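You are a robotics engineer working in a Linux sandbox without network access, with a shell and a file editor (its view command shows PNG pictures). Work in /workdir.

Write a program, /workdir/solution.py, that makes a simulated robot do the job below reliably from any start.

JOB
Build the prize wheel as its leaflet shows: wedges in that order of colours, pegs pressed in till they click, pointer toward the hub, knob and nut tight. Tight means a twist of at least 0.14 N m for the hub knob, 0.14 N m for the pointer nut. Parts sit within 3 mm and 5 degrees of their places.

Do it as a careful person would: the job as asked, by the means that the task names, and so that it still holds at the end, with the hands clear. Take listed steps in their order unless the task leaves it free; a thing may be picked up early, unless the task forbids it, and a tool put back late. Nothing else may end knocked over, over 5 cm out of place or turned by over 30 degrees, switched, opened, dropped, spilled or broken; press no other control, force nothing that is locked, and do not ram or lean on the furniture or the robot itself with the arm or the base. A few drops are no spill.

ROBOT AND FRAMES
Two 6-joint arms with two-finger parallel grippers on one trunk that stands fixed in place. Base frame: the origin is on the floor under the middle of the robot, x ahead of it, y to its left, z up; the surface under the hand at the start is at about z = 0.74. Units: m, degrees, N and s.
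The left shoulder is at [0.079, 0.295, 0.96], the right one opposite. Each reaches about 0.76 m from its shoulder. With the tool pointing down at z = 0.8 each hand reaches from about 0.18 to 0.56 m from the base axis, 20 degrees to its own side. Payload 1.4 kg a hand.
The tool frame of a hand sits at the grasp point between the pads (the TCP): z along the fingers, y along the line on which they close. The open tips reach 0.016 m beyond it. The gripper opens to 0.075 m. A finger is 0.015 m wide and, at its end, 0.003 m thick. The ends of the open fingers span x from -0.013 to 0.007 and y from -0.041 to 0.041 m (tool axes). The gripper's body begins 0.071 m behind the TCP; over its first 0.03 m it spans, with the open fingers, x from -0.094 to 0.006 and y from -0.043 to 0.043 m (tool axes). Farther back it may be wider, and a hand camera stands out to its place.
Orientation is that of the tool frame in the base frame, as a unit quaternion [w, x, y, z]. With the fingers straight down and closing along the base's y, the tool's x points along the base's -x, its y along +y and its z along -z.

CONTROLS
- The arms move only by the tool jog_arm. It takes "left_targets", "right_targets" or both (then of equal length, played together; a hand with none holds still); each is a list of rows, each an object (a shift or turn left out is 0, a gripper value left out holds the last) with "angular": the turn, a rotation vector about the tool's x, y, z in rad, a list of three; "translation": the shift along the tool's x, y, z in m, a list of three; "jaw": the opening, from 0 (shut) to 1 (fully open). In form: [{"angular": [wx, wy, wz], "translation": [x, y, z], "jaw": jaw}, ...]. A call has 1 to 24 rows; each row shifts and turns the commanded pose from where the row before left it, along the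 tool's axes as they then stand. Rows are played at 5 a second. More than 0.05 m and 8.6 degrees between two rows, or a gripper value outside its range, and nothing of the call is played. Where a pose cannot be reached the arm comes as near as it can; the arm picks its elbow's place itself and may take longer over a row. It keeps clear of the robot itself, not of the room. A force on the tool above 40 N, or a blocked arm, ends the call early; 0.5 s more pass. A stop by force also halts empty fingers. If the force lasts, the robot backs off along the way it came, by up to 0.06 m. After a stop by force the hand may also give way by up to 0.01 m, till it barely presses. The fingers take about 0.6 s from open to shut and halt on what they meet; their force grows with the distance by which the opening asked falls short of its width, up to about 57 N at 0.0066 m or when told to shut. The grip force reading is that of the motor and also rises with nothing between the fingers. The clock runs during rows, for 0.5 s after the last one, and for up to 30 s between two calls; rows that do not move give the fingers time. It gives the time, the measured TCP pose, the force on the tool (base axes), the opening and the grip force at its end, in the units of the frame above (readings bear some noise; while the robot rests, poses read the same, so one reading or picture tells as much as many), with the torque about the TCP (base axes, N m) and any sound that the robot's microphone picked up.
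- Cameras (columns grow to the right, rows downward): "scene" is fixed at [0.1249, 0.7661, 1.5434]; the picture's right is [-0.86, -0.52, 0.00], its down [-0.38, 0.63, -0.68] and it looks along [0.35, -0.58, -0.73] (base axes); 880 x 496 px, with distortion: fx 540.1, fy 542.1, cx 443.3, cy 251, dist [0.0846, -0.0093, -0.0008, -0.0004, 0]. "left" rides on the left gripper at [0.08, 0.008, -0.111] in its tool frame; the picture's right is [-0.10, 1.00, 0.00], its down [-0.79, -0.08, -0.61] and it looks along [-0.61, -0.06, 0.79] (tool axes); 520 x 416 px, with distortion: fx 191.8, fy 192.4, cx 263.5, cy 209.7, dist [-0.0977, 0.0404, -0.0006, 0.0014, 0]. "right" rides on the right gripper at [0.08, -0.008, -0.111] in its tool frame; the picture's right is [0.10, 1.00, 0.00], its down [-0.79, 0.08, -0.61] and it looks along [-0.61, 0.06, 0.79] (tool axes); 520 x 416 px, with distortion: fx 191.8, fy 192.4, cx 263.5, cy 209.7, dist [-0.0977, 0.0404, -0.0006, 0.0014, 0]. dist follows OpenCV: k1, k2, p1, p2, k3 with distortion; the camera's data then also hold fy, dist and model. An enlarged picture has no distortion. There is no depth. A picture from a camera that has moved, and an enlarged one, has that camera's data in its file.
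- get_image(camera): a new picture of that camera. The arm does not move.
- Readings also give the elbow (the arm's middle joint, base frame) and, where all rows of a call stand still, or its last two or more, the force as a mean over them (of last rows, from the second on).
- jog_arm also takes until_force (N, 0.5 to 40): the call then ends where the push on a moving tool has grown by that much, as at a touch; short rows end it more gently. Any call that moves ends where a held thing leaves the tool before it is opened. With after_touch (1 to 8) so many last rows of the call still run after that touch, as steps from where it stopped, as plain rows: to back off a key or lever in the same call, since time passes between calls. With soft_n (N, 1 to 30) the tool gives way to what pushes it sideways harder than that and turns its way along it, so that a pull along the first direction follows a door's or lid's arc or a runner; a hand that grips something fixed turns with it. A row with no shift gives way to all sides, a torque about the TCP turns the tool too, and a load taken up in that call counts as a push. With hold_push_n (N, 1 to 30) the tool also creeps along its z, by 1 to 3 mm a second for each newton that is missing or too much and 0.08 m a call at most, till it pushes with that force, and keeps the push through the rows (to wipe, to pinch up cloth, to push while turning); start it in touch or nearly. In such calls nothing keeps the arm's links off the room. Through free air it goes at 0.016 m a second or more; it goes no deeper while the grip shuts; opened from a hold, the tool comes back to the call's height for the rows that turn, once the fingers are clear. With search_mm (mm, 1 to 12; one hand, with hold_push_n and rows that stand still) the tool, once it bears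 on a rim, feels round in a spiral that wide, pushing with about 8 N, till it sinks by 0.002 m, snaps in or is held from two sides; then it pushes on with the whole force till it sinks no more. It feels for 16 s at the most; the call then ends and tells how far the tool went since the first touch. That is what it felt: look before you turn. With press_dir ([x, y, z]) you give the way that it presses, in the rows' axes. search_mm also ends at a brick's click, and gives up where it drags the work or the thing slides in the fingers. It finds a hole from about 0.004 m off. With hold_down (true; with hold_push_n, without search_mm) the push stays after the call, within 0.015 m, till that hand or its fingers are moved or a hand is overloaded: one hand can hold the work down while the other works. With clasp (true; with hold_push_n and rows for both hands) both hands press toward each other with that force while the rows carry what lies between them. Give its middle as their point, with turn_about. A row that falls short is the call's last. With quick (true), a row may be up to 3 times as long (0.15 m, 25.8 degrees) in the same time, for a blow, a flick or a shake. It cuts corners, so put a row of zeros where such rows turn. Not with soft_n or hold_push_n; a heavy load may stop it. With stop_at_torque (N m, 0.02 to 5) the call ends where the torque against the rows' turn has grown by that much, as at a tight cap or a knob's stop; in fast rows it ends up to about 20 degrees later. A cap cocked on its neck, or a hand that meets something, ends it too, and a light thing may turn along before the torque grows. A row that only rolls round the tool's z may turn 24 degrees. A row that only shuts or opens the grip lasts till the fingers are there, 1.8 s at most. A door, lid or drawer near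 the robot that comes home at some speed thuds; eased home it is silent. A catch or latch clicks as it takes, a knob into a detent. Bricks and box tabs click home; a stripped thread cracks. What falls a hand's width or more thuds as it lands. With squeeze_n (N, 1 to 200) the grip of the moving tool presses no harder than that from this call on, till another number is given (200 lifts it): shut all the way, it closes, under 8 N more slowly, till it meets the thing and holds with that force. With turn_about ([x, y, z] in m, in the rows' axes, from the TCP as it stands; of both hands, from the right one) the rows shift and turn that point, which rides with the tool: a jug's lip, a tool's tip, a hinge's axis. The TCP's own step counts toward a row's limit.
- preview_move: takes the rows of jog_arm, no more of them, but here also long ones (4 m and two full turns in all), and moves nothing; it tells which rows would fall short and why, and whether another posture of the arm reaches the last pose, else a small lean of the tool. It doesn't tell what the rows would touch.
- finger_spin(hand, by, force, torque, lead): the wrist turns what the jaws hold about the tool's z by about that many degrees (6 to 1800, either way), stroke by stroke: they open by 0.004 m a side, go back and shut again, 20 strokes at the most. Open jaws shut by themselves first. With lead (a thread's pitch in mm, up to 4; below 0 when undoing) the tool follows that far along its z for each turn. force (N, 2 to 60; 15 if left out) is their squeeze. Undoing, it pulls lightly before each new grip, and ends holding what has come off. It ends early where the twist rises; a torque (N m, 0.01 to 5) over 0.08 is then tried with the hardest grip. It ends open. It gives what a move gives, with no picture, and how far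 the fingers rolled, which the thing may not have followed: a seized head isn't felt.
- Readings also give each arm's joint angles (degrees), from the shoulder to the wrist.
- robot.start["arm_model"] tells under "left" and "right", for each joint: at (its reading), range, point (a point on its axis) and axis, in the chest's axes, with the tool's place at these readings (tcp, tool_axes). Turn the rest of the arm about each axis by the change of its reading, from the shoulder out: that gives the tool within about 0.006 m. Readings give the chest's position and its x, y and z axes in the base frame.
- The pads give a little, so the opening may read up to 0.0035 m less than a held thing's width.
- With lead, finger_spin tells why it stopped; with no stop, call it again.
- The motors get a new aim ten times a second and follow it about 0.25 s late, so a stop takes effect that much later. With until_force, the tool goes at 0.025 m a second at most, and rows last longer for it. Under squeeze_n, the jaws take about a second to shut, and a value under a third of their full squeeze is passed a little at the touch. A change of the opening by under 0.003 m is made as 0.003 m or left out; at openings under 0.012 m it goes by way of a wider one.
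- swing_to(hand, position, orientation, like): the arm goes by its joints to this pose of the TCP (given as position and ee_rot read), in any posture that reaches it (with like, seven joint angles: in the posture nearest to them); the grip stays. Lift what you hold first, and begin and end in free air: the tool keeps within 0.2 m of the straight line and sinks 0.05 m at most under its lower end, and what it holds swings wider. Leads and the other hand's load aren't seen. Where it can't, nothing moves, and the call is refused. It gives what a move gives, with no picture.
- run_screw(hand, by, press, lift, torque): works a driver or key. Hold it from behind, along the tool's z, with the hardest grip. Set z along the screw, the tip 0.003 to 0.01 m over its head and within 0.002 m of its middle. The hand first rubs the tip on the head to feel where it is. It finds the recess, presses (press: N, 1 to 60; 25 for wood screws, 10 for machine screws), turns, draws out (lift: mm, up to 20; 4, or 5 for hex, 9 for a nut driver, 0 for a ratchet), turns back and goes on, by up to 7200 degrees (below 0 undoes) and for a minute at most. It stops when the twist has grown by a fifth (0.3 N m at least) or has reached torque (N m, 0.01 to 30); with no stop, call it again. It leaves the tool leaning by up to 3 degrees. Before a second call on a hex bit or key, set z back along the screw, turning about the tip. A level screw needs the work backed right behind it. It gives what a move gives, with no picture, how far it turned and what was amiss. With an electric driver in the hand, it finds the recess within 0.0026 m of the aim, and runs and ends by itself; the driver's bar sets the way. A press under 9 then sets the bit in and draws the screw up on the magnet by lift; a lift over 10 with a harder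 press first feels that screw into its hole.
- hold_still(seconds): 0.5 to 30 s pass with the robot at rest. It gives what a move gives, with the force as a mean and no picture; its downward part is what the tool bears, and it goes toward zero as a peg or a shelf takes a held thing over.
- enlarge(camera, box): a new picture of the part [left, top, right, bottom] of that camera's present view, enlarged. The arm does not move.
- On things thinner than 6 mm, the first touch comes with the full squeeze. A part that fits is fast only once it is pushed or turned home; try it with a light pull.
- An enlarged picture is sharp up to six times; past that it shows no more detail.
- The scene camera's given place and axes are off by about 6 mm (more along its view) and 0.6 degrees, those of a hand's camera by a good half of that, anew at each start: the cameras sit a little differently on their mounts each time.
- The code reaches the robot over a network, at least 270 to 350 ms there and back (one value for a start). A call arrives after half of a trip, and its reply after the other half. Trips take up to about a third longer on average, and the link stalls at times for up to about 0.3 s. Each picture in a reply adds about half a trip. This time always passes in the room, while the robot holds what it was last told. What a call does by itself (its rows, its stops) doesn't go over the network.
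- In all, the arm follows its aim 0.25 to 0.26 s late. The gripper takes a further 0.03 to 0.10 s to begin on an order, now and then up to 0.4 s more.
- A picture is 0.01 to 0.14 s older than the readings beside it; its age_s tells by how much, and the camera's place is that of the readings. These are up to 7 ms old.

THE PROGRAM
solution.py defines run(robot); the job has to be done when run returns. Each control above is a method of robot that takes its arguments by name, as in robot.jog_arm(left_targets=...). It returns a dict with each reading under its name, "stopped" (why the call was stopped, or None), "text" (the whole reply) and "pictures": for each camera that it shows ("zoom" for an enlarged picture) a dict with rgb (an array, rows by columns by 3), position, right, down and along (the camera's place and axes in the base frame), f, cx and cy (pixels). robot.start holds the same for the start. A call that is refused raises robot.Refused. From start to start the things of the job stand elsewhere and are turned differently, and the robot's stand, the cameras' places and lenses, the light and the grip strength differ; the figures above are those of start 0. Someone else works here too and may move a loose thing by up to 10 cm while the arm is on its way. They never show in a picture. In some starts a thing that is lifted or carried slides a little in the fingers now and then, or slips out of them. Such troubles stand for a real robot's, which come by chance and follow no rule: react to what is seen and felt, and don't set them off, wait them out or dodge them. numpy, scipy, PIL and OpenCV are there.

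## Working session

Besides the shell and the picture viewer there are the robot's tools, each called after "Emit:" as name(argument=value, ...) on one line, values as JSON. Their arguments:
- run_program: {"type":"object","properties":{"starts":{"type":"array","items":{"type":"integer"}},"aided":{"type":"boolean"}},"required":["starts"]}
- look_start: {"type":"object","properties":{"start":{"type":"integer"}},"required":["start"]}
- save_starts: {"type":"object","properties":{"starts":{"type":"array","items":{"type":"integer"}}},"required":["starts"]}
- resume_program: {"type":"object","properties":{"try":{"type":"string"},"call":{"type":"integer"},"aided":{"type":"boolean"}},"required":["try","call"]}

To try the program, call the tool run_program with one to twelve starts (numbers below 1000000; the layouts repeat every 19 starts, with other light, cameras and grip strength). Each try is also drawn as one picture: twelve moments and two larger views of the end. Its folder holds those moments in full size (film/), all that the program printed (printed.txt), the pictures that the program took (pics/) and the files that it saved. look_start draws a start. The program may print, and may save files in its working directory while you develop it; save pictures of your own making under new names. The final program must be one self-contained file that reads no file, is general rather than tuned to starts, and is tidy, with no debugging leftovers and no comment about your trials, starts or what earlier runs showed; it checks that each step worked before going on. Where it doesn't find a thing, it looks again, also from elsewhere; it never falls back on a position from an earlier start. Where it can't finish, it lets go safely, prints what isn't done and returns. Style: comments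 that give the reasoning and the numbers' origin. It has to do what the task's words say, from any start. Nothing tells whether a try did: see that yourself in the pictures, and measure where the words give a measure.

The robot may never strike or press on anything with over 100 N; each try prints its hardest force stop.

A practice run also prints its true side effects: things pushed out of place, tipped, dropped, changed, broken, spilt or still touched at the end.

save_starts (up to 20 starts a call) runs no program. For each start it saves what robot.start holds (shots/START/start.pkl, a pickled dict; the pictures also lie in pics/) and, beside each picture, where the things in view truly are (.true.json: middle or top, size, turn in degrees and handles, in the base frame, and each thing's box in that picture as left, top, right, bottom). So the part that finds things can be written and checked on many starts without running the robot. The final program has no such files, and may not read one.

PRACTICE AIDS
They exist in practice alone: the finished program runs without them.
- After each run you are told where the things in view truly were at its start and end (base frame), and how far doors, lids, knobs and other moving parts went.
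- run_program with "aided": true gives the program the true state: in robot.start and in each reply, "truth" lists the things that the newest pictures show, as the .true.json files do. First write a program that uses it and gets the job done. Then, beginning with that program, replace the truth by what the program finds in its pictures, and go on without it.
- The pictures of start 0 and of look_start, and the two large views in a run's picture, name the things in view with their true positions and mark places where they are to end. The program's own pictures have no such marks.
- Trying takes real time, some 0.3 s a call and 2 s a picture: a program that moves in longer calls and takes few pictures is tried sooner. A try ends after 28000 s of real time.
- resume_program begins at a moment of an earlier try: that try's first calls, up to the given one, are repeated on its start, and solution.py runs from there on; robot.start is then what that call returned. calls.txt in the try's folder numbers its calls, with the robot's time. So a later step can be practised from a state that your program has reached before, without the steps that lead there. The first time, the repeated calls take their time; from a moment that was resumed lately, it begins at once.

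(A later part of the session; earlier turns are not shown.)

Emit:
run_program(starts=[100,101,102,103,110,130,131,132,134,137,171,155], aided=true)

```text
start 100: the program ran to its end; ended at 3087 s after 1373 calls; force stops 0; side effects: none; picture: runs/063_start100/film.png
truly, at the start (base frame, m): wheel stand middle [0.64, -0.081, 0.79], turned -90.0 degrees; thrust bearing middle [0.531, 0.0, 0.746], turned -94.0 degrees; wheel disc middle [0.658, 0.14, 0.756], turned 106.0 degrees; prize wedge middle [0.682, -0.263, 0.746], turned -69.0 degrees; prize wedge middle [0.47, -0.378, 0.746], turned 171.0 degrees; prize wedge middle [0.604, -0.372, 0.746], turned -173.0 degrees; prize wedge middle [0.411, -0.273, 0.746], turned 34.0 degrees; prize wedge middle [0.689, -0.364, 0.746], turned 86.0 degrees; prize wedge middle [0.582, -0.244, 0.746], turned 178.0 degrees; hub collar middle [0.513, -0.131, 0.745], turned 37.0 degrees; pointer post middle [0.561, 0.327, 0.77], turned -81.0 degrees; pointer middle [0.496, 0.291, 0.745], turned 76.0 degrees; wheel peg middle [0.44, 0.328, 0.747], turned 126.0 degrees; wheel peg middle [0.48, -0.012, 0.747], turned 172.0 degrees; wheel peg middle [0.516, 0.095, 0.747], turned 40.0 degrees; wheel peg middle [0.539, -0.057, 0.747], turned -180.0 degrees
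truly, at the end (base frame, m): wheel stand middle [0.463, -0.119, 0.79], turned -91.0 degrees; thrust bearing middle [0.464, -0.094, 0.767], turned -121.0 degrees; wheel disc middle [0.464, -0.094, 0.789], turned 29.0 degrees; prize wedge middle [0.463, -0.148, 0.791], turned -91.0 degrees; prize wedge middle [0.511, -0.122, 0.791], turned -31.0 degrees; prize wedge middle [0.512, -0.067, 0.791], turned 29.0 degrees; prize wedge middle [0.465, -0.039, 0.791], turned 89.0 degrees; prize wedge middle [0.417, -0.065, 0.791], turned 149.0 degrees; prize wedge middle [0.416, -0.12, 0.791], turned -151.0 degrees; hub collar middle [0.464, -0.094, 0.81], turned 72.0 degrees; pointer post middle [0.463, -0.196, 0.791], turned -119.0 degrees; pointer middle [0.463, -0.176, 0.826], turned -92.0 degrees; wheel peg middle [0.41, -0.124, 0.794], turned 103.0 degrees; wheel peg middle [0.465, -0.032, 0.795], turned -166.0 degrees; wheel peg middle [0.463, -0.156, 0.795], turned 128.0 degrees; wheel peg middle [0.411, -0.062, 0.795], turned -173.0 degrees
The prize wheel is built.

start 101: the program ran to its end; ended at 3263 s after 1452 calls; force stops 0; side effects: none; picture: runs/063_start101/film.png
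truly, at the start (base frame, m): wheel stand middle [0.54, 0.019, 0.79], turned -90.0 degrees; thrust bearing middle [0.422, -0.026, 0.746], turned 65.0 degrees; wheel disc middle [0.599, 0.372, 0.756], turned 118.0 degrees; prize wedge middle [0.623, -0.134, 0.746], turned 176.0 degrees; prize wedge middle [0.376, -0.274, 0.746], turned -171.0 degrees; prize wedge middle [0.496, -0.262, 0.746], turned -170.0 degrees; prize wedge middle [0.392, -0.133, 0.746], turned 174.0 degrees; prize wedge middle [0.591, -0.267, 0.746], turned 59.0 degrees; prize wedge middle [0.526, -0.153, 0.746], turned 172.0 degrees; hub collar middle [0.433, 0.04, 0.745], turned 31.0 degrees; pointer post middle [0.631, 0.101, 0.77], turned -177.0 degrees; pointer middle [0.439, 0.248, 0.745], turned 154.0 degrees; wheel peg middle [0.328, 0.084, 0.747], turned 104.0 degrees; wheel peg middle [0.463, 0.165, 0.747], turned 172.0 degrees; wheel peg middle [0.637, 0.183, 0.747], turned -159.0 degrees; wheel peg middle [0.353, 0.011, 0.747], turned -129.0 degrees
truly, at the end (base frame, m): wheel stand middle [0.377, -0.091, 0.79], turned -89.0 degrees; thrust bearing middle [0.376, -0.066, 0.767], turned 21.0 degrees; wheel disc middle [0.376, -0.065, 0.789], turned 150.0 degrees; prize wedge middle [0.377, -0.12, 0.791], turned -90.0 degrees; prize wedge middle [0.424, -0.092, 0.791], turned -30.0 degrees; prize wedge middle [0.423, -0.038, 0.791], turned 30.0 degrees; prize wedge middle [0.376, -0.01, 0.791], turned 90.0 degrees; prize wedge middle [0.329, -0.038, 0.791], turned 150.0 degrees; prize wedge middle [0.329, -0.093, 0.791], turned -150.0 degrees; hub collar middle [0.376, -0.065, 0.81], turned 0.0 degrees; pointer post middle [0.378, -0.168, 0.791], turned 138.0 degrees; pointer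 middle [0.378, -0.148, 0.826], turned -90.0 degrees; wheel peg middle [0.43, -0.034, 0.794], turned 143.0 degrees; wheel peg middle [0.323, -0.096, 0.795], turned 137.0 degrees; wheel peg middle [0.322, -0.034, 0.795], turned 158.0 degrees; wheel peg middle [0.376, -0.127, 0.795], turned -180.0 degrees
The prize wheel is built.

start 102: the program ran to its end; ended at 3068 s after 1346 calls; force stops 0; side effects: none; picture: runs/063_start102/film.png
truly, at the start (base frame, m): wheel stand middle [0.562, -0.034, 0.79], turned -95.0 degrees; thrust bearing middle [0.328, -0.053, 0.746], turned 117.0 degrees; wheel disc middle [0.6, 0.289, 0.756], turned 12.0 degrees; prize wedge middle [0.594, -0.234, 0.746], turned -76.0 degrees; prize wedge middle [0.376, -0.319, 0.746], turned 178.0 degrees; prize wedge middle [0.466, -0.336, 0.746], turned 122.0 degrees; prize wedge middle [0.396, -0.204, 0.746], turned 166.0 degrees; prize wedge middle [0.582, -0.336, 0.746], turned 19.0 degrees; prize wedge middle [0.479, -0.22, 0.746], turned 170.0 degrees; hub collar middle [0.304, 0.098, 0.745], turned 153.0 degrees; pointer post middle [0.425, -0.054, 0.77], turned 55.0 degrees; pointer middle [0.406, 0.142, 0.745], turned -83.0 degrees; wheel peg middle [0.317, 0.015, 0.747], turned -70.0 degrees; wheel peg middle [0.307, 0.171, 0.747], turned 163.0 degrees; wheel peg middle [0.419, 0.266, 0.747], turned -160.0 degrees; wheel peg middle [0.471, 0.294, 0.747], turned 162.0 degrees
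truly, at the end (base frame, m): wheel stand middle [0.442, -0.06, 0.79], turned -88.0 degrees; wheel disc middle [0.441, -0.034, 0.789], turned -149.0 degrees; prize wedge middle [0.443, -0.089, 0.791], turned -89.0 degrees; prize wedge middle [0.489, -0.06, 0.791], turned -29.0 degrees; prize wedge middle [0.488, -0.005, 0.791], turned 31.0 degrees; prize wedge middle [0.44, 0.021, 0.791], turned 91.0 degrees; prize wedge middle [0.393, -0.007, 0.791], turned 151.0 degrees; prize wedge middle [0.395, -0.062, 0.791], turned -149.0 degrees; hub collar middle [0.442, -0.034, 0.81], turned 34.0 degrees; pointer post middle [0.445, -0.137, 0.791], turned 43.0 degrees; pointer middle [0.444, -0.117, 0.826], turned -89.0 degrees; wheel peg middle [0.44, 0.028, 0.795], turned 17.0 degrees; wheel peg middle [0.443, -0.096, 0.795], turned -157.0 degrees; wheel peg middle [0.388, -0.066, 0.795], turned 106.0 degrees; wheel peg middle [0.387, -0.004, 0.795], turned 84.0 degrees; wheel peg middle [0.494, -0.002, 0.795], turned -14.0 degrees
Mishap: the peg 6 is not where it was.
The prize wheel is built.

start 103: the program ran to its end; ended at 3501 s after 1471 calls; force stops 0; side effects: none; picture: runs/063_start103/film.png
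truly, at the start (base frame, m): wheel stand middle [0.63, -0.036, 0.79], turned -89.0 degrees; thrust bearing middle [0.416, -0.073, 0.746], turned 168.0 degrees; wheel disc middle [0.66, 0.227, 0.756], turned 127.0 degrees; prize wedge middle [0.715, -0.208, 0.746], turned 176.0 degrees; prize wedge middle [0.468, -0.297, 0.746], turned 176.0 degrees; prize wedge middle [0.559, -0.347, 0.746], turned -41.0 degrees; prize wedge middle [0.445, -0.18, 0.746], turned -178.0 degrees; prize wedge middle [0.667, -0.34, 0.746], turned -173.0 degrees; prize wedge middle [0.575, -0.23, 0.746], turned 17.0 degrees; hub collar middle [0.524, -0.13, 0.745], turned -5.0 degrees; pointer post middle [0.507, 0.312, 0.77], turned 154.0 degrees; pointer middle [0.485, 0.015, 0.745], turned -15.0 degrees; wheel peg middle [0.544, 0.434, 0.747], turned -171.0 degrees; wheel peg middle [0.507, 0.067, 0.747], turned 170.0 degrees; wheel peg middle [0.479, -0.078, 0.747], turned -164.0 degrees; wheel peg middle [0.478, 0.356, 0.747], turned 72.0 degrees
truly, at the end (base frame, m): wheel stand middle [0.465, -0.143, 0.79], turned -81.0 degrees; thrust bearing middle [0.461, -0.118, 0.767], turned 164.0 degrees; wheel disc middle [0.461, -0.117, 0.789], turned 158.0 degrees; prize wedge middle [0.469, -0.172, 0.791], turned -81.0 degrees; prize wedge middle [0.512, -0.138, 0.791], turned -22.0 degrees; prize wedge middle [0.505, -0.083, 0.791], turned 38.0 degrees; prize wedge middle [0.453, -0.063, 0.791], turned 98.0 degrees; prize wedge middle [0.41, -0.097, 0.791], turned 158.0 degrees; prize wedge middle [0.418, -0.151, 0.791], turned -141.0 degrees; hub collar middle [0.461, -0.118, 0.81], turned 18.0 degrees; pointer post middle [0.477, -0.218, 0.791], turned 122.0 degrees; pointer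 middle [0.474, -0.199, 0.826], turned -82.0 degrees; wheel peg middle [0.452, -0.056, 0.795], turned 167.0 degrees; wheel peg middle [0.47, -0.179, 0.795], turned -127.0 degrees; wheel peg middle [0.519, -0.14, 0.795], turned -105.0 degrees; wheel peg middle [0.509, -0.079, 0.795], turned -72.0 degrees
The prize wheel is built.

start 110: the program ran to its end; ended at 3005 s after 1347 calls; force stops 0; side effects: none; picture: runs/063_start110/film.png
truly, at the start (base frame, m): wheel stand middle [0.54, -0.031, 0.79], turned -90.0 degrees; thrust bearing middle [0.439, 0.29, 0.746], turned 142.0 degrees; wheel disc middle [0.575, 0.181, 0.756], turned -86.0 degrees; prize wedge middle [0.582, -0.201, 0.746], turned 78.0 degrees; prize wedge middle [0.388, -0.306, 0.746], turned 34.0 degrees; prize wedge middle [0.489, -0.32, 0.746], turned -179.0 degrees; prize wedge middle [0.384, -0.188, 0.746], turned -165.0 degrees; prize wedge middle [0.581, -0.309, 0.746], turned 114.0 degrees; prize wedge middle [0.484, -0.213, 0.746], turned 11.0 degrees; hub collar middle [0.395, -0.008, 0.745], turned -114.0 degrees; pointer post middle [0.437, 0.087, 0.77], turned -29.0 degrees; pointer middle [0.44, 0.221, 0.745], turned 3.0 degrees; wheel peg middle [0.401, 0.137, 0.747], turned 107.0 degrees; wheel peg middle [0.571, 0.34, 0.747], turned 115.0 degrees; wheel peg middle [0.334, 0.036, 0.747], turned 0.0 degrees; wheel peg middle [0.309, -0.04, 0.747], turned -60.0 degrees
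truly, at the end (base frame, m): wheel stand middle [0.399, -0.104, 0.79], turned -83.0 degrees; thrust bearing middle [0.396, -0.079, 0.767], turned 75.0 degrees; wheel disc middle [0.396, -0.078, 0.789], turned 96.0 degrees; prize wedge middle [0.402, -0.133, 0.791], turned -84.0 degrees; prize wedge middle [0.446, -0.1, 0.791], turned -24.0 degrees; prize wedge middle [0.44, -0.046, 0.791], turned 36.0 degrees; prize wedge middle [0.39, -0.024, 0.791], turned 96.0 degrees; prize wedge middle [0.346, -0.056, 0.791], turned 156.0 degrees; prize wedge middle [0.352, -0.11, 0.791], turned -144.0 degrees; hub collar middle [0.396, -0.079, 0.81], turned -171.0 degrees; pointer post middle [0.408, -0.18, 0.791], turned -50.0 degrees; pointer middle [0.406, -0.16, 0.826], turned -84.0 degrees; wheel peg middle [0.346, -0.115, 0.795], turned -171.0 degrees; wheel peg middle [0.339, -0.053, 0.795], turned 43.0 degrees; wheel peg middle [0.446, -0.042, 0.795], turned -47.0 degrees; wheel peg middle [0.453, -0.104, 0.795], turned 71.0 degrees
The prize wheel is built.

start 130: the program ran to its end; ended at 3271 s after 1409 calls; force stops 0; side effects: none; picture: runs/063_start130/film.png
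truly, at the start (base frame, m): wheel stand middle [0.617, 0.069, 0.79], turned -90.0 degrees; thrust bearing middle [0.476, 0.081, 0.746], turned 140.0 degrees; wheel disc middle [0.609, 0.321, 0.756], turned -85.0 degrees; prize wedge middle [0.655, -0.11, 0.746], turned 167.0 degrees; prize wedge middle [0.398, -0.244, 0.746], turned -95.0 degrees; prize wedge middle [0.513, -0.21, 0.746], turned 17.0 degrees; prize wedge middle [0.436, -0.117, 0.746], turned -179.0 degrees; prize wedge middle [0.655, -0.211, 0.746], turned 91.0 degrees; prize wedge middle [0.525, -0.1, 0.746], turned 178.0 degrees; hub collar middle [0.591, -0.142, 0.745], turned -111.0 degrees; pointer post middle [0.592, -0.097, 0.77], turned 70.0 degrees; pointer middle [0.399, 0.086, 0.745], turned 36.0 degrees; wheel peg middle [0.465, 0.457, 0.747], turned -10.0 degrees; wheel peg middle [0.484, 0.387, 0.747], turned 40.0 degrees; wheel peg middle [0.453, 0.267, 0.747], turned 133.0 degrees; wheel peg middle [0.361, 0.422, 0.747], turned 45.0 degrees
truly, at the end (base frame, m): wheel stand middle [0.417, 0.042, 0.79], turned -91.0 degrees; thrust bearing middle [0.418, 0.068, 0.767], turned 123.0 degrees; wheel disc middle [0.418, 0.068, 0.789], turned -92.0 degrees; prize wedge middle [0.416, 0.014, 0.791], turned -92.0 degrees; prize wedge middle [0.464, 0.039, 0.791], turned -32.0 degrees; prize wedge middle [0.466, 0.094, 0.791], turned 28.0 degrees; prize wedge middle [0.419, 0.123, 0.791], turned 88.0 degrees; prize wedge middle [0.371, 0.097, 0.791], turned 148.0 degrees; prize wedge middle [0.369, 0.042, 0.791], turned -152.0 degrees; hub collar middle [0.418, 0.068, 0.81], turned -146.0 degrees; pointer post middle [0.417, -0.034, 0.791], turned 107.0 degrees; pointer middle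 [0.416, -0.015, 0.826], turned -91.0 degrees; wheel peg middle [0.472, 0.097, 0.795], turned 160.0 degrees; wheel peg middle [0.47, 0.035, 0.795], turned 58.0 degrees; wheel peg middle [0.365, 0.101, 0.795], turned 99.0 degrees; wheel peg middle [0.416, 0.006, 0.795], turned 153.0 degrees
Mishap: the yellow wedge is not where it was.
The prize wheel is built.

start 131: the program ran to its end; ended at 3456 s after 1486 calls; force stops 0; side effects: none; picture: runs/063_start131/film.png
truly, at the start (base frame, m): wheel stand middle [0.611, 0.039, 0.79], turned -86.0 degrees; thrust bearing middle [0.374, -0.108, 0.746], turned 113.0 degrees; wheel disc middle [0.621, 0.305, 0.756], turned -114.0 degrees; prize wedge middle [0.617, -0.166, 0.746], turned 15.0 degrees; prize wedge middle [0.385, -0.265, 0.746], turned 138.0 degrees; prize wedge middle [0.496, -0.233, 0.746], turned -98.0 degrees; prize wedge middle [0.488, -0.302, 0.746], turned 92.0 degrees; prize wedge middle [0.655, -0.256, 0.746], turned 88.0 degrees; prize wedge middle [0.525, -0.15, 0.746], turned 178.0 degrees; hub collar middle [0.45, -0.13, 0.745], turned -31.0 degrees; pointer post middle [0.418, 0.047, 0.77], turned 85.0 degrees; pointer middle [0.494, 0.123, 0.745], turned -162.0 degrees; wheel peg middle [0.474, 0.344, 0.747], turned 145.0 degrees; wheel peg middle [0.483, 0.193, 0.747], turned 87.0 degrees; wheel peg middle [0.474, 0.057, 0.747], turned 0.0 degrees; wheel peg middle [0.391, -0.051, 0.747], turned -87.0 degrees
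truly, at the end (base frame, m): wheel stand middle [0.411, -0.073, 0.79], turned -84.0 degrees; thrust bearing middle [0.409, -0.047, 0.767], turned 87.0 degrees; wheel disc middle [0.409, -0.046, 0.789], turned 155.0 degrees; prize wedge middle [0.414, -0.101, 0.791], turned -85.0 degrees; prize wedge middle [0.458, -0.069, 0.791], turned -25.0 degrees; prize wedge middle [0.454, -0.014, 0.791], turned 35.0 degrees; prize wedge middle [0.403, 0.008, 0.791], turned 95.0 degrees; prize wedge middle [0.359, -0.023, 0.791], turned 155.0 degrees; prize wedge middle [0.364, -0.078, 0.791], turned -145.0 degrees; hub collar middle [0.408, -0.047, 0.81], turned -10.0 degrees; pointer post middle [0.419, -0.148, 0.791], turned 58.0 degrees; pointer middle [0.416, -0.129, 0.826], turned -85.0 degrees; wheel peg middle [0.352, -0.02, 0.795], turned 83.0 degrees; wheel peg middle [0.414, -0.108, 0.795], turned 145.0 degrees; wheel peg middle [0.465, -0.072, 0.795], turned 85.0 degrees; wheel peg middle [0.403, 0.015, 0.795], turned -150.0 degrees
Mishap: the peg 5 does not go in.
The prize wheel is built.

start 132: the program ran to its end; ended at 3681 s after 1519 calls; force stops 0; side effects: none; picture: runs/063_start132/film.png
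truly, at the start (base frame, m): wheel stand middle [0.614, 0.007, 0.79], turned -91.0 degrees; thrust bearing middle [0.509, 0.302, 0.746], turned 119.0 degrees; wheel disc middle [0.692, 0.263, 0.756], turned -146.0 degrees; prize wedge middle [0.678, -0.156, 0.746], turned -170.0 degrees; prize wedge middle [0.469, -0.271, 0.746], turned 173.0 degrees; prize wedge middle [0.602, -0.263, 0.746], turned 73.0 degrees; prize wedge middle [0.441, -0.131, 0.746], turned -109.0 degrees; prize wedge middle [0.691, -0.262, 0.746], turned 179.0 degrees; prize wedge middle [0.548, -0.168, 0.746], turned -166.0 degrees; hub collar middle [0.495, 0.05, 0.745], turned -3.0 degrees; pointer post middle [0.62, -0.194, 0.77], turned -9.0 degrees; pointer middle [0.539, 0.234, 0.745], turned -94.0 degrees; wheel peg middle [0.496, 0.376, 0.747], turned 39.0 degrees; wheel peg middle [0.489, 0.105, 0.747], turned -52.0 degrees; wheel peg middle [0.505, -0.028, 0.747], turned -158.0 degrees; wheel peg middle [0.413, 0.076, 0.747], turned 165.0 degrees
truly, at the end (base frame, m): wheel stand middle [0.451, -0.088, 0.79], turned -91.0 degrees; thrust bearing middle [0.452, -0.062, 0.767], turned 47.0 degrees; wheel disc middle [0.452, -0.062, 0.789], turned 89.0 degrees; prize wedge middle [0.451, -0.116, 0.791], turned -91.0 degrees; prize wedge middle [0.499, -0.09, 0.791], turned -31.0 degrees; prize wedge middle [0.5, -0.035, 0.791], turned 29.0 degrees; prize wedge middle [0.453, -0.007, 0.791], turned 89.0 degrees; prize wedge middle [0.405, -0.033, 0.791], turned 149.0 degrees; prize wedge middle [0.404, -0.088, 0.791], turned -151.0 degrees; hub collar middle [0.452, -0.062, 0.81], turned -31.0 degrees; pointer post middle [0.45, -0.164, 0.791], turned 10.0 degrees; pointer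 middle [0.45, -0.144, 0.826], turned -91.0 degrees; wheel peg middle [0.45, -0.124, 0.795], turned 2.0 degrees; wheel peg middle [0.397, -0.092, 0.795], turned 36.0 degrees; wheel peg middle [0.399, -0.03, 0.795], turned 67.0 degrees; wheel peg middle [0.506, -0.032, 0.795], turned -44.0 degrees
Mishap: the fingers did not close on the green wedge.
The prize wheel is built.

start 134: the program ran to its end; ended at 3023 s after 1304 calls; force stops 0; side effects: none; picture: runs/063_start134/film.png
truly, at the start (base frame, m): wheel stand middle [0.54, -0.081, 0.79], turned -90.0 degrees; thrust bearing middle [0.303, 0.042, 0.746], turned 5.0 degrees; wheel disc middle [0.596, 0.203, 0.756], turned 154.0 degrees; prize wedge middle [0.563, -0.271, 0.746], turned 106.0 degrees; prize wedge middle [0.349, -0.373, 0.746], turned 12.0 degrees; prize wedge middle [0.439, -0.36, 0.746], turned 18.0 degrees; prize wedge middle [0.34, -0.266, 0.746], turned -167.0 degrees; prize wedge middle [0.536, -0.399, 0.746], turned -113.0 degrees; prize wedge middle [0.429, -0.255, 0.746], turned -175.0 degrees; hub collar middle [0.355, -0.189, 0.745], turned 147.0 degrees; pointer post middle [0.388, -0.066, 0.77], turned 37.0 degrees; pointer middle [0.429, 0.139, 0.745], turned -164.0 degrees; wheel peg middle [0.327, -0.04, 0.747], turned 144.0 degrees; wheel peg middle [0.557, 0.063, 0.747], turned 164.0 degrees; wheel peg middle [0.414, 0.249, 0.747], turned 85.0 degrees; wheel peg middle [0.4, -0.167, 0.747], turned 159.0 degrees
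truly, at the end (base frame, m): wheel stand middle [0.423, -0.1, 0.79], turned -90.0 degrees; wheel disc middle [0.423, -0.074, 0.789], turned -29.0 degrees; prize wedge middle [0.424, -0.129, 0.791], turned -89.0 degrees; prize wedge middle [0.471, -0.101, 0.791], turned -29.0 degrees; prize wedge middle [0.47, -0.046, 0.791], turned 31.0 degrees; prize wedge middle [0.422, -0.019, 0.791], turned 91.0 degrees; prize wedge middle [0.375, -0.047, 0.791], turned 151.0 degrees; prize wedge middle [0.376, -0.102, 0.791], turned -149.0 degrees; hub collar middle [0.423, -0.074, 0.81], turned -156.0 degrees; pointer post middle [0.424, -0.176, 0.791], turned 7.0 degrees; pointer middle [0.424, -0.156, 0.826], turned -90.0 degrees; wheel peg middle [0.476, -0.042, 0.795], turned -40.0 degrees; wheel peg middle [0.37, -0.106, 0.795], turned -75.0 degrees; wheel peg middle [0.424, -0.136, 0.795], turned -81.0 degrees; wheel peg middle [0.422, -0.012, 0.795], turned 83.0 degrees; wheel peg middle [0.369, -0.044, 0.795], turned -113.0 degrees
Mishap: the peg 6 did not click.
The prize wheel is built.

start 137: the program ran to its end; ended at 3202 s after 1388 calls; force stops 0; side effects: none; picture: runs/063_start137/film.png
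truly, at the start (base frame, m): wheel stand middle [0.606, 0.057, 0.79], turned -85.0 degrees; thrust bearing middle [0.465, 0.01, 0.746], turned -13.0 degrees; wheel disc middle [0.621, 0.339, 0.756], turned -1.0 degrees; prize wedge middle [0.596, -0.14, 0.746], turned -18.0 degrees; prize wedge middle [0.379, -0.238, 0.746], turned 88.0 degrees; prize wedge middle [0.495, -0.231, 0.746], turned -173.0 degrees; prize wedge middle [0.395, -0.138, 0.746], turned -20.0 degrees; prize wedge middle [0.629, -0.24, 0.746], turned -121.0 degrees; prize wedge middle [0.495, -0.129, 0.746], turned -1.0 degrees; hub collar middle [0.472, 0.383, 0.745], turned 142.0 degrees; pointer post middle [0.451, 0.06, 0.77], turned -120.0 degrees; pointer middle [0.491, 0.264, 0.745], turned 70.0 degrees; wheel peg middle [0.571, 0.46, 0.747], turned -166.0 degrees; wheel peg middle [0.413, 0.124, 0.747], turned -137.0 degrees; wheel peg middle [0.594, 0.211, 0.747], turned -171.0 degrees; wheel peg middle [0.548, 0.193, 0.747], turned -161.0 degrees
truly, at the end (base frame, m): wheel stand middle [0.417, 0.014, 0.79], turned -85.0 degrees; thrust bearing middle [0.415, 0.04, 0.767], turned -94.0 degrees; wheel disc middle [0.415, 0.04, 0.789], turned 155.0 degrees; prize wedge middle [0.42, -0.015, 0.791], turned -85.0 degrees; prize wedge middle [0.465, 0.016, 0.791], turned -25.0 degrees; prize wedge middle [0.46, 0.071, 0.791], turned 35.0 degrees; prize wedge middle [0.41, 0.094, 0.791], turned 95.0 degrees; prize wedge middle [0.365, 0.063, 0.791], turned 155.0 degrees; prize wedge middle [0.37, 0.008, 0.791], turned -145.0 degrees; hub collar middle [0.415, 0.04, 0.81], turned 90.0 degrees; pointer post middle [0.423, -0.062, 0.791], turned -157.0 degrees; pointer middle [0.422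, -0.042, 0.826], turned -86.0 degrees; wheel peg middle [0.364, 0.004, 0.795], turned -19.0 degrees; wheel peg middle [0.42, -0.022, 0.795], turned 50.0 degrees; wheel peg middle [0.471, 0.014, 0.795], turned -43.0 degrees; wheel peg middle [0.466, 0.075, 0.795], turned 18.0 degrees
Mishap: the peg 6 lies too far off for this grip.
The prize wheel is built.

start 171: the program ran to its end; ended at 3239 s after 1428 calls; force stops 0; side effects: none; picture: runs/063_start171/film.png
truly, at the start (base frame, m): wheel stand middle [0.615, 0.122, 0.79], turned -89.0 degrees; thrust bearing middle [0.506, 0.328, 0.746], turned -123.0 degrees; wheel disc middle [0.657, 0.385, 0.756], turned -152.0 degrees; prize wedge middle [0.662, -0.039, 0.746], turned -179.0 degrees; prize wedge middle [0.52, -0.148, 0.746], turned -115.0 degrees; prize wedge middle [0.452, 0.054, 0.746], turned -35.0 degrees; prize wedge middle [0.432, -0.082, 0.746], turned -177.0 degrees; prize wedge middle [0.641, -0.137, 0.746], turned 179.0 degrees; prize wedge middle [0.565, -0.049, 0.746], turned -171.0 degrees; hub collar middle [0.456, 0.169, 0.745], turned -123.0 degrees; pointer post middle [0.409, 0.138, 0.77], turned 172.0 degrees; pointer middle [0.471, 0.41, 0.745], turned 97.0 degrees; wheel peg middle [0.369, 0.309, 0.747], turned 176.0 degrees; wheel peg middle [0.45, 0.299, 0.747], turned 175.0 degrees; wheel peg middle [0.411, 0.507, 0.747], turned 173.0 degrees; wheel peg middle [0.481, 0.553, 0.747], turned 124.0 degrees
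truly, at the end (base frame, m): wheel stand middle [0.416, 0.101, 0.79], turned -89.0 degrees; thrust bearing middle [0.415, 0.127, 0.767], turned -140.0 degrees; wheel disc middle [0.415, 0.127, 0.789], turned -28.0 degrees; prize wedge middle [0.417, 0.072, 0.791], turned -87.0 degrees; prize wedge middle [0.464, 0.101, 0.791], turned -28.0 degrees; prize wedge middle [0.462, 0.156, 0.791], turned 32.0 degrees; prize wedge middle [0.414, 0.182, 0.791], turned 92.0 degrees; prize wedge middle [0.367, 0.153, 0.791], turned 152.0 degrees; prize wedge middle [0.368, 0.098, 0.791], turned -148.0 degrees; hub collar middle [0.415, 0.127, 0.81], turned -118.0 degrees; pointer post middle [0.417, 0.025, 0.791], turned 146.0 degrees; pointer middle [0.417, 0.045, 0.826], turned -90.0 degrees; wheel peg middle [0.361, 0.157, 0.795], turned -81.0 degrees; wheel peg middle [0.417, 0.065, 0.795], turned -46.0 degrees; wheel peg middle [0.47, 0.098, 0.795], turned 40.0 degrees; wheel peg middle [0.363, 0.095, 0.795], turned -43.0 degrees
Mishap: the peg 6 is not where it was.
The prize wheel is built.

start 155: the program ran to its end; ended at 3166 s after 1363 calls; force stops 0; side effects: none; picture: runs/063_start155/film.png
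truly, at the start (base frame, m): wheel stand middle [0.559, -0.034, 0.79], turned -89.0 degrees; thrust bearing middle [0.681, 0.072, 0.746], turned -123.0 degrees; wheel disc middle [0.559, 0.238, 0.756], turned 23.0 degrees; prize wedge middle [0.556, -0.193, 0.746], turned -171.0 degrees; prize wedge middle [0.319, -0.358, 0.746], turned 40.0 degrees; prize wedge middle [0.471, -0.286, 0.746], turned 179.0 degrees; prize wedge middle [0.328, -0.247, 0.746], turned -135.0 degrees; prize wedge middle [0.584, -0.324, 0.746], turned -154.0 degrees; prize wedge middle [0.373, -0.085, 0.746], turned -177.0 degrees; hub collar middle [0.602, 0.101, 0.745], turned 141.0 degrees; pointer post middle [0.487, -0.216, 0.77], turned 158.0 degrees; pointer middle [0.371, 0.367, 0.745], turned -90.0 degrees; wheel peg middle [0.423, 0.021, 0.747], turned -75.0 degrees; wheel peg middle [0.418, 0.208, 0.747], turned 36.0 degrees; wheel peg middle [0.455, 0.016, 0.747], turned -75.0 degrees; wheel peg middle [0.43, 0.101, 0.747], turned -147.0 degrees
truly, at the end (base frame, m): wheel stand middle [0.407, -0.07, 0.79], turned -89.0 degrees; thrust bearing middle [0.407, -0.044, 0.767], turned -176.0 degrees; wheel disc middle [0.407, -0.044, 0.789], turned -150.0 degrees; prize wedge middle [0.407, -0.099, 0.791], turned -90.0 degrees; prize wedge middle [0.455, -0.071, 0.791], turned -30.0 degrees; prize wedge middle [0.454, -0.017, 0.791], turned 30.0 degrees; prize wedge middle [0.407, 0.011, 0.791], turned 90.0 degrees; prize wedge middle [0.36, -0.017, 0.791], turned 150.0 degrees; prize wedge middle [0.36, -0.071, 0.791], turned -150.0 degrees; hub collar middle [0.407, -0.044, 0.81], turned 111.0 degrees; pointer post middle [0.409, -0.146, 0.791], turned 160.0 degrees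; pointer middle [0.408, -0.126, 0.826], turned -90.0 degrees; wheel peg middle [0.461, -0.075, 0.795], turned -11.0 degrees; wheel peg middle [0.407, -0.106, 0.795], turned -45.0 degrees; wheel peg middle [0.407, 0.018, 0.795], turned -66.0 degrees; wheel peg middle [0.353, -0.075, 0.795], turned -23.0 degrees
The prize wheel is built.
```

```bash
cd /workdir; cat dev/src/00_head.py dev/src/30_calib.py dev/src/40_shapes.py dev/src/42_parts.py
```

```text
"""Builds the prize wheel of the leaflet with two soft arms and their hand cameras."""
import collections
import functools
import itertools

import cv2
import numpy as np
import scipy.ndimage
import scipy.sparse
import scipy.sparse.csgraph
from scipy.spatial import ConvexHull
from scipy.spatial.transform import Rotation

MM = 1e-3
DEG = np.pi / 180
UP = np.array([0.0, 0.0, 1.0])
SIDES = ("left", "right")


class Trouble(Exception):
    """A step went wrong in a way that a fresh look and another attempt may mend."""


# ---------------------------------------------------------------------------------------------
# Frames. A pose is a 4 x 4 matrix; most helpers also take stacks of them.
# ---------------------------------------------------------------------------------------------

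def turn(axis, angle):
    """Pose that turns by angle about x, y or z (axis 0, 1 or 2)."""
    angle = np.asarray(angle, float)
    pose = np.tile(np.eye(4), angle.shape + (1, 1))
    i, j = (axis + 1) % 3, (axis + 2) % 3
    pose[..., i, i] = pose[..., j, j] = np.cos(angle)
    pose[..., j, i] = np.sin(angle)
    pose[..., i, j] = -np.sin(angle)
    return pose


def shift(x=0.0, y=0.0, z=0.0):
    offset = np.stack(np.broadcast_arrays(x, y, z), -1)
    pose = np.tile(np.eye(4), offset.shape[:-1] + (1, 1))
    pose[..., :3, 3] = offset
    return pose


def upright(point, yaw=0.0):
    point = np.asarray(point, float)
    return shift(point[..., 0], point[..., 1], point[..., 2]) @ turn(2, yaw)


def rigid(rotation_vector, offset):
    pose = shift(*offset)
    pose[:3, :3] = Rotation.from_rotvec(rotation_vector).as_matrix()
    return pose


def nudged(pose, step):
    """The pose turned about its own origin by step[:3] and shifted by step[3:], in base axes."""
    result = rigid(step[:3], pose[:3, 3] + step[3:])
    result[:3, :3] = result[:3, :3] @ pose[:3, :3]
    return result


def difference(pose, other):
    """The step that nudges other into pose."""
    spin = Rotation.from_matrix(pose[:3, :3] @ other[:3, :3].T).as_rotvec()
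    return np.r_[spin, pose[:3, 3] - other[:3, 3]]


def inverse(pose):
    return np.linalg.inv(pose)


def carry(pose, points):
    return points @ np.swapaxes(pose[..., :3, :3], -1, -2) + pose[..., None, :3, 3]


def place_of(pose):
    return pose[..., :3, 3]


def yaw_of(pose):
    return np.arctan2(pose[..., 1, 0], pose[..., 0, 0])


def lean_of(pose):
    return np.arccos(np.clip(pose[..., 2, 2], -1, 1))


def wrap(angle, period=2 * np.pi):
    return (angle + period / 2) % period - period / 2


def length(vectors):
    return np.sqrt(np.einsum("...i,...i->...", vectors, vectors))


def unit(vectors):
    return vectors / np.maximum(length(vectors), 1e-12)[..., None]


def apart(a, b):
    """Distance of two points as seen from above."""
    return length(np.asarray(a)[..., :2] - np.asarray(b)[..., :2])


def cross_matrix(vectors):
    return np.cross(np.eye(3), vectors[..., None, :])


def hand_pose(point, heading, tilt):
    """Tool at point, fingers down, then tilted so that they point forward along heading."""
    return upright(point, heading) @ turn(1, np.pi - np.asarray(tilt))
# ---------------------------------------------------------------------------------------------
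# Self-calibration: the joint zeros are off by a degree or so, and the room itself is the target
# ---------------------------------------------------------------------------------------------

def feature_tracks(pictures):
    """Spots seen in three or more pictures, as arrays of picture, spot and undistorted place."""
    sift = cv2.SIFT_create(1800, contrastThreshold=0.015)
    pixels, flats, looks = [], [], []
    for picture in pictures:
        spots, look = sift.detectAndCompute(cv2.cvtColor(picture.rgb, cv2.COLOR_RGB2GRAY), None)
        pixels.append(np.array([spot.pt for spot in spots]) - 0.25)    # SIFT's upsampling offset
        flats.append(picture.undistort(pixels[-1]))
        looks.append(np.sqrt(look / look.sum(1, keepdims=True)))
    first = np.cumsum([0] + [len(flat) for flat in flats])
    links = []
    for i, j in itertools.combinations(range(len(pictures)), 2):
        likeness = looks[i] @ looks[j].T
        best, rows = likeness.argmax(1), np.arange(len(likeness))
        mutual, nearest = likeness.argmax(0)[best] == rows, 1 - likeness[rows, best]
        likeness[rows, best] = 0
        # Lowe's ratio test; a spot that stays put in the picture lies on the hand itself.
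        good = mutual & (nearest < 0.6 * (1 - likeness.max(1))) & (length(pixels[i] - pixels[j][best]) > 4)
        a, b = rows[good], best[good]
        if len(a) >= 20:
            _, fits = cv2.findEssentialMat(flats[i][a], flats[j][b], np.eye(3), cv2.RANSAC, 0.99,
                                           1 / pictures[i].focal[0], 40)
            if fits is not None and fits.sum() >= 20:
                links.append(np.c_[first[i] + a, first[j] + b][fits[:, 0] > 0])
    graph = scipy.sparse.coo_matrix((np.ones(sum(map(len, links))), np.vstack(links).T), (first[-1],) * 2)
    spot = scipy.sparse.csgraph.connected_components(graph, directed=False)[1]
    view = np.repeat(np.arange(len(pictures)), np.diff(first))
    views = np.bincount(np.unique(np.c_[spot, view], axis=0)[:, 0])
    keep = ((views >= 3) & (views == np.bincount(spot)))[spot]
    return view[keep], np.unique(spot[keep], return_inverse=True)[1], np.vstack(flats)[keep]


def calibrate(arms, pictures):
    """Bundle adjustment with the arms' flaws as unknowns.

    Each spot is a direction and an inverse distance from the first camera that saw it, which also
    suits spots across the room. Each picture has a little joint error of its own besides.
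    """
    view, spot, seen = feature_tracks(pictures)
    count, flaw_count, focal = len(pictures), len(FLAW_SPREAD), pictures[0].focal[0]
    spread = np.r_[np.tile(FLAW_SPREAD, 2), np.tile(0.02 * DEG + 0.4 * BACKLASH, count)]
    unknowns = np.zeros(len(spread))

    def place_cameras(values):
        for arm, flaws in zip(arms, values[:2 * flaw_count].reshape(2, -1)):
            arm.flaws = flaws
        for picture, extra in zip(pictures, values[2 * flaw_count:].reshape(-1, 6)):
            picture.locate(extra)
        return np.array([picture.pose for picture in pictures])

    # The flaws are small, so how they move the cameras is worked out once.
    poses, effect = place_cameras(unknowns), np.zeros((count, 6, len(spread)))
    for k, picture in enumerate(pictures):
        effect[k, :, 2 * flaw_count + 6 * k:][:, :6] = picture.arm.chain.jacobian(picture.joints,
                                                                                 place_of(poses[k]))
    for k in range(2 * flaw_count):
        moved = place_cameras(1e-4 * np.eye(len(spread))[k])
        effect[:, :, k] = [difference(a, b) / 1e-4 for a, b in zip(moved, poses)]
    effect = effect.reshape(6 * count, -1)

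    rays = np.einsum("nij,nj->ni", poses[view, :3, :3], unit(np.c_[seen, np.ones(len(seen))]))
    first = np.unique(spot, return_index=True)[1]
    anchor, direction = place_of(poses)[view[first]], rays[first]
    trials = np.linspace(0.1, 7, 60)
    baseline = anchor[spot] - place_of(poses)[view]
    nearness = trials[np.argmin([np.bincount(spot, np.minimum(length(
        unit(direction[spot] + trial * baseline) - rays), 0.3)) for trial in trials], axis=0)]

    def blocks(values, columns, total):
        return scipy.sparse.bsr_matrix((values, columns, np.arange(len(values) + 1)),
                                       shape=(values.shape[1] * len(values), values.shape[2] * total))

    for round_ in range(30):
        poses = place_cameras(unknowns)
        to_camera = np.swapaxes(poses[view, :3, :3], 1, 2)
        baseline = anchor[spot] - place_of(poses)[view]
        sight = direction[spot] + nearness[spot, None] * baseline
        local = np.einsum("nij,nj->ni", to_camera, sight)
        depth = np.maximum(local[:, 2:], 0.05)
        misfit = (local[:, :2] / depth - seen) * focal
        scale = max(0.5, 10 * 0.8 ** round_)      # outliers are shed step by step
        weight = 1 / (0.6 * scale * np.sqrt(1 + (length(misfit) / scale) ** 2))
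        slope = np.concatenate([np.tile(np.eye(2), (len(seen), 1, 1)), -(local[:, :2] / depth)[..., None]], 2)
        slope = slope * (focal * weight[:, None] / depth)[..., None] @ to_camera
        across = unit(np.cross(direction, [0.3, 0.5, 0.8]))
        tangents = np.stack([across, np.cross(direction, across)], 2)
        by_camera = blocks(np.concatenate([slope @ cross_matrix(sight), -slope * nearness[spot, None, None]], 2),
                           view, count).tocsr()
        by_spot = slope @ np.concatenate([tangents[spot], baseline[..., None]], 2)
        normal = np.tile(np.eye(3), (len(first), 1, 1))
        np.add.at(normal, spot, np.swapaxes(by_spot, 1, 2) @ by_spot)
        loose = blocks(np.linalg.inv(normal), np.arange(len(first)), len(first)).tocsr()
        by_spot = blocks(by_spot, spot, len(first)).tocsr()
        residual, both = (misfit * weight[:, None]).ravel(), by_camera.T @ by_spot
        reduced = (by_camera.T @ by_camera - both @ loose @ both.T).toarray()
        pull = by_camera.T @ residual - both @ (loose @ (by_spot.T @ residual))
        step = -np.linalg.solve(effect.T @ reduced @ effect + np.diag(spread ** -2.0),
                                effect.T @ pull + unknowns / spread ** 2)
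        spot_step = -(loose @ (by_spot.T @ residual + both.T @ (effect @ step))).reshape(-1, 3)
        unknowns = unknowns + step
        direction = unit(direction + np.einsum("nij,nj->ni", tangents, spot_step[:, :2]))
        nearness = np.clip(nearness + np.clip(spot_step[:, 2], -1, 1), 0, 10)
    place_cameras(unknowns)
    note('calibrated', np.median(length(misfit)))  # dev
# ---------------------------------------------------------------------------------------------
# Shapes, as unions of convex solids. They serve both for seeing and for keeping clear.
# ---------------------------------------------------------------------------------------------

def along_lines(starts, ends, spacing):
    """Points spread along line segments, and for each the number of its segment."""
    counts = np.maximum(np.rint(length(ends - starts) / spacing), 1).astype(int)
    line = np.repeat(np.arange(len(counts)), counts)
    share = (np.arange(len(line)) - np.repeat(np.cumsum(counts) - counts, counts) + 0.5) / counts[line]
    return starts[line] + share[:, None] * (ends - starts)[line], line


class Solid:
    """The convex hull of corners given in millimetres."""

    def __init__(self, corners, drawn=True):
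        hull = ConvexHull(np.asarray(corners, float) * MM)
        self.corners, self.drawn = hull.points[hull.vertices], drawn
        self.planes = hull.equations[np.unique(hull.equations.round(5), axis=0, return_index=True)[1]]
        face, corner = np.nonzero(hull.neighbors > np.arange(len(hull.simplices))[:, None])
        ends = hull.points[hull.simplices[face[:, None], (corner[:, None] + [1, 2]) % 3]]
        normals = hull.equations[np.c_[face, hull.neighbors[face, corner]], :3]
        bent = (normals[:, 0] * normals[:, 1]).sum(1) < 1 - 1e-6
        self.edges = np.concatenate([ends, normals], 1)[bent]    # start, end, two face normals

    def distance(self, points):
        """Negative inside; outside it errs on the small side."""
        return (points @ self.planes[:, :3].T + self.planes[:, 3]).max(-1)

    def hides(self, points, eye, margin):
        """Whether the solid, grown by margin, lies between each point and the eye."""
        outside = points @ self.planes[:, :3].T + self.planes[:, 3] - margin
        rate = (eye - points) @ self.planes[:, :3].T
        crossing = -outside / np.where(np.abs(rate) < 1e-12, 1e-12, rate)
        enters = np.where(rate < 0, crossing, 0).max(1, initial=0)
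        return enters < np.where(rate >= 0, crossing, 1).min(1, initial=1)


class Shape:
    """Solids, and the rims of holes in their top faces (closed lines, in millimetres)."""

    def __init__(self, solids, rims=()):
        self.solids = solids
        self.corners = np.vstack([solid.corners for solid in solids])
        self.size = length(np.ptp(self.corners, axis=0))
        self.rims = [np.asarray(rim, float) * MM for rim in rims]

    def outline(self):
        """Points on every line that may show: place, direction, normals of the two faces, length."""
        lines = [solid.edges for solid in self.solids if solid.drawn]
        owner = np.repeat([k for k, solid in enumerate(self.solids) if solid.drawn], list(map(len, lines)))
        for rim in self.rims:
            ends = np.stack([rim, np.roll(rim, 1, axis=0)], 1)
            lines.append(np.concatenate([ends, np.tile([UP, [0, 0, 0]], (len(rim), 1, 1))], 1))
        lines = np.vstack(lines)
        owner = np.r_[owner, np.full(len(lines) - len(owner), -1)]
        points, line = along_lines(lines[:, 0], lines[:, 1], np.clip(self.size / 70, 0.7 * MM, 2 * MM))
        keep = np.ones(len(points), bool)
        for k, solid in enumerate(self.solids):    # seams within the union do not show
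            keep &= (solid.distance(points) > 0.05 * MM) | (owner[line] == k) | (owner[line] < 0)
        line = line[keep]
        return points[keep], unit(lines[line, 1] - lines[line, 0]), lines[line, 2:]

    def visible_outline(self, eye):
        """Points and directions of the silhouette and of the sharp edges, for an eye in own axes."""
        points, directions, normals = self.outline
        facing = np.einsum("nkj,nj->nk", normals, unit(eye - points))
        sharp = (normals[:, 0] * normals[:, 1]).sum(1) < np.cos(55 * DEG)
        keep = (facing.max(1) > 0) & (sharp | (facing.min(1) < 0))
        points, directions = points[keep], directions[keep]
        keep = ~self.hides(points, eye, -0.1 * MM)
        return points[keep], directions[keep]

    def hides(self, points, eye, margin):
        return np.any([solid.hides(points, eye, margin) for solid in self.solids], axis=0)

    def distance(self, points):
        return np.min([solid.distance(points) for solid in self.solids], axis=0)


def joined(parts):
    """The shape of several parts that move as one, in the axes of the first."""
    members = [(part.shape, inverse(parts[0].pose) @ part.pose) for part in parts]
    return Shape([Solid(carry(pose, solid.corners) / MM) for shape, pose in members for solid in shape.solids],
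                 [carry(pose, rim) / MM for shape, pose in members for rim in shape.rims])


def circle(radius, z, x=0.0, y=0.0, sides=32):
    angle = np.arange(sides) * 2 * np.pi / sides
    return np.c_[x + radius * np.cos(angle), y + radius * np.sin(angle), np.full(sides, z)]


def lathe(*profile, x=0.0, sides=32, drawn=True):
    """Solid of revolution from (radius, height) pairs."""
    return Solid(np.vstack([circle(radius, z, x, 0.0, sides) for radius, z in profile]), drawn)


def mirrored(half, *heights):
    """Corners of an outline that is symmetric about x, at each height."""
    return np.array([[x, sign * y, z] for z in heights for sign in (1, -1) for x, y in half[::sign]])
# The parts, measured in enlarged pictures. Each has its origin under the middle of its hole.
def ring(radius, bore, height):
    return Shape([lathe((radius, 0), (radius, height), sides=48)], [circle(bore, height)])


def sixfold(corners):
    return [carry(turn(2, k * 60 * DEG), np.asarray(corners, float)) for k in range(6)]


BEARING = ring(16, 5.45, 12)
COLLAR = ring(12, 5.45, 10)
POST = ring(10.5, 6.05, 60)
RIB = carry(turn(2, 30 * DEG), mirrored([(30, 0.45), (79, 0.45)], 12, 17))
DISC = Shape([lathe((80, 0), (80, 12), sides=96), lathe((14, 12), (14, 32)), *map(Solid, sixfold(RIB))],
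             [circle(5.3, 32)] + sixfold(circle(4.3, 12, x=62)))
WEDGE = Shape([Solid(mirrored([(-32, 15.3), (8.1, 38.4), (13.6, 26), (16.9, 13.2), (18, 0)], 0, 12))],
              [circle(4.8, 12)])
PEG = Shape([lathe((2.6, 0), (4, 2.6), (4, 22)), lathe((7, 21), (7, 34), (6.6, 35.5), (5.5, 36.6), (4, 37))])
POINTER = Shape([Solid(mirrored([(-50, 0), (-22, 14)], 0, 10)), Solid(mirrored([(-23, 8.1), (10, 8.1)], 0, 10))],
                [mirrored([(-4.4, 4.4), (4.4, 4.4)], 10)])
KNOB = Shape([lathe((9, 0), (9, 14)), lathe((15.2, 13), (15.2, 23.3), (9.1, 28.5), sides=10)],
             [circle(9.1, 28.5, sides=10), circle(15.2, 23.3, sides=10)])
NUT = Shape([lathe((7, 0), (7, 8)), lathe((10.5, 7), (10.5, 19.5))], [circle(3.2, 19.5)])

# The stand has its origin under the axle and its x toward the square rod.
ROD_X = 102.5
STAND_PLATE = np.array([(-70, 48), (-68.1, 55), (-63, 60.1), (-56, 62), (65.1, 62), (69.7, 61.2), (73.8, 58.9),
                        (116.8, 24.5), (120.6, 19.6), (122, 13.6)])
STAND = Shape([Solid(np.vstack([mirrored(STAND_PLATE, 2.5, 18.5),
                                mirrored(STAND_PLATE * [0.984, 0.976] + [0.4, 0], 20)])),
               lathe((5, 20), (5, 73.5), (4.1, 74.5), sides=24), lathe((3.8, 73.5), (3.8, 82.5), (3, 84.5), sides=24),
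               Solid(np.vstack([mirrored([(ROD_X - 4, 4), (ROD_X + 4, 4)], 20, 86.7),
                                mirrored([(ROD_X - 3, 3), (ROD_X + 3, 3)], 88.5)])),
               lathe((2.8, 87.5), (2.8, 98.5), (2, 100), x=ROD_X, sides=24)],
              [mirrored(STAND_PLATE * [0.995, 0.993] + [0.1, 0], 19.5)])
# A finger that opens against the bare rod can catch on it and lift the stand, so it gets a wide berth.
ROD_GUARD = Shape([lathe((11, 20), (11, 104), x=ROD_X)])
# The room that the whole takes up when it is built.
FINISHED = Shape(STAND.solids + [lathe((80, 30), (80, 57)), lathe((69, 57), (69, 73)), lathe((16, 57), (16, 104)),
                                 lathe((11, 20), (11, 110), x=ROD_X)])


def box(x, y, z):
    return Solid(list(itertools.product(x, y, z)))


FLOOR = Shape([box((-50, 50), (-50, 50), (-30, -3))])    # hides what stands in a hole


@functools.lru_cache(maxsize=None)
def hand_shape(gap_mm):
    """The hand in tool axes, measured in the other hand's pictures. The fingers come first."""
    # Sections of a finger: z, x of its slanting edge, thickness.
    sections = [(16, -4.5, 3), (-10, -29, 7.7), (-36, -54, 17.5), (-48, -72, 23), (-66, -72, 25)]
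    fingers = [Solid([(x, sign * (gap_mm / 2 + y), z) for z, edge, thick in pair
                      for x in (edge, 7.5) for y in (-0.5, thick - 0.5)])
               for pair in zip(sections, sections[1:]) for sign in (1, -1)]
    return Shape(fingers + [box((-98, -70), (-gap_mm / 2 - 25, gap_mm / 2 + 25), (-50, -66)),
                            box((-100, 8), (-47, 47), (-64, -110)), lathe((30, -92), (30, -205), x=-44, sides=12)])


# What the hand's camera cannot see of the hand: itself, its bracket and the wrist motor.
HAND_BACK = [box((72, 102), (-22, 22), (-103, -134)), box((8, 75), (-12, 12), (-112, -134)),
             box((-140, -44), (-32, 32), (-135, -200))]
```

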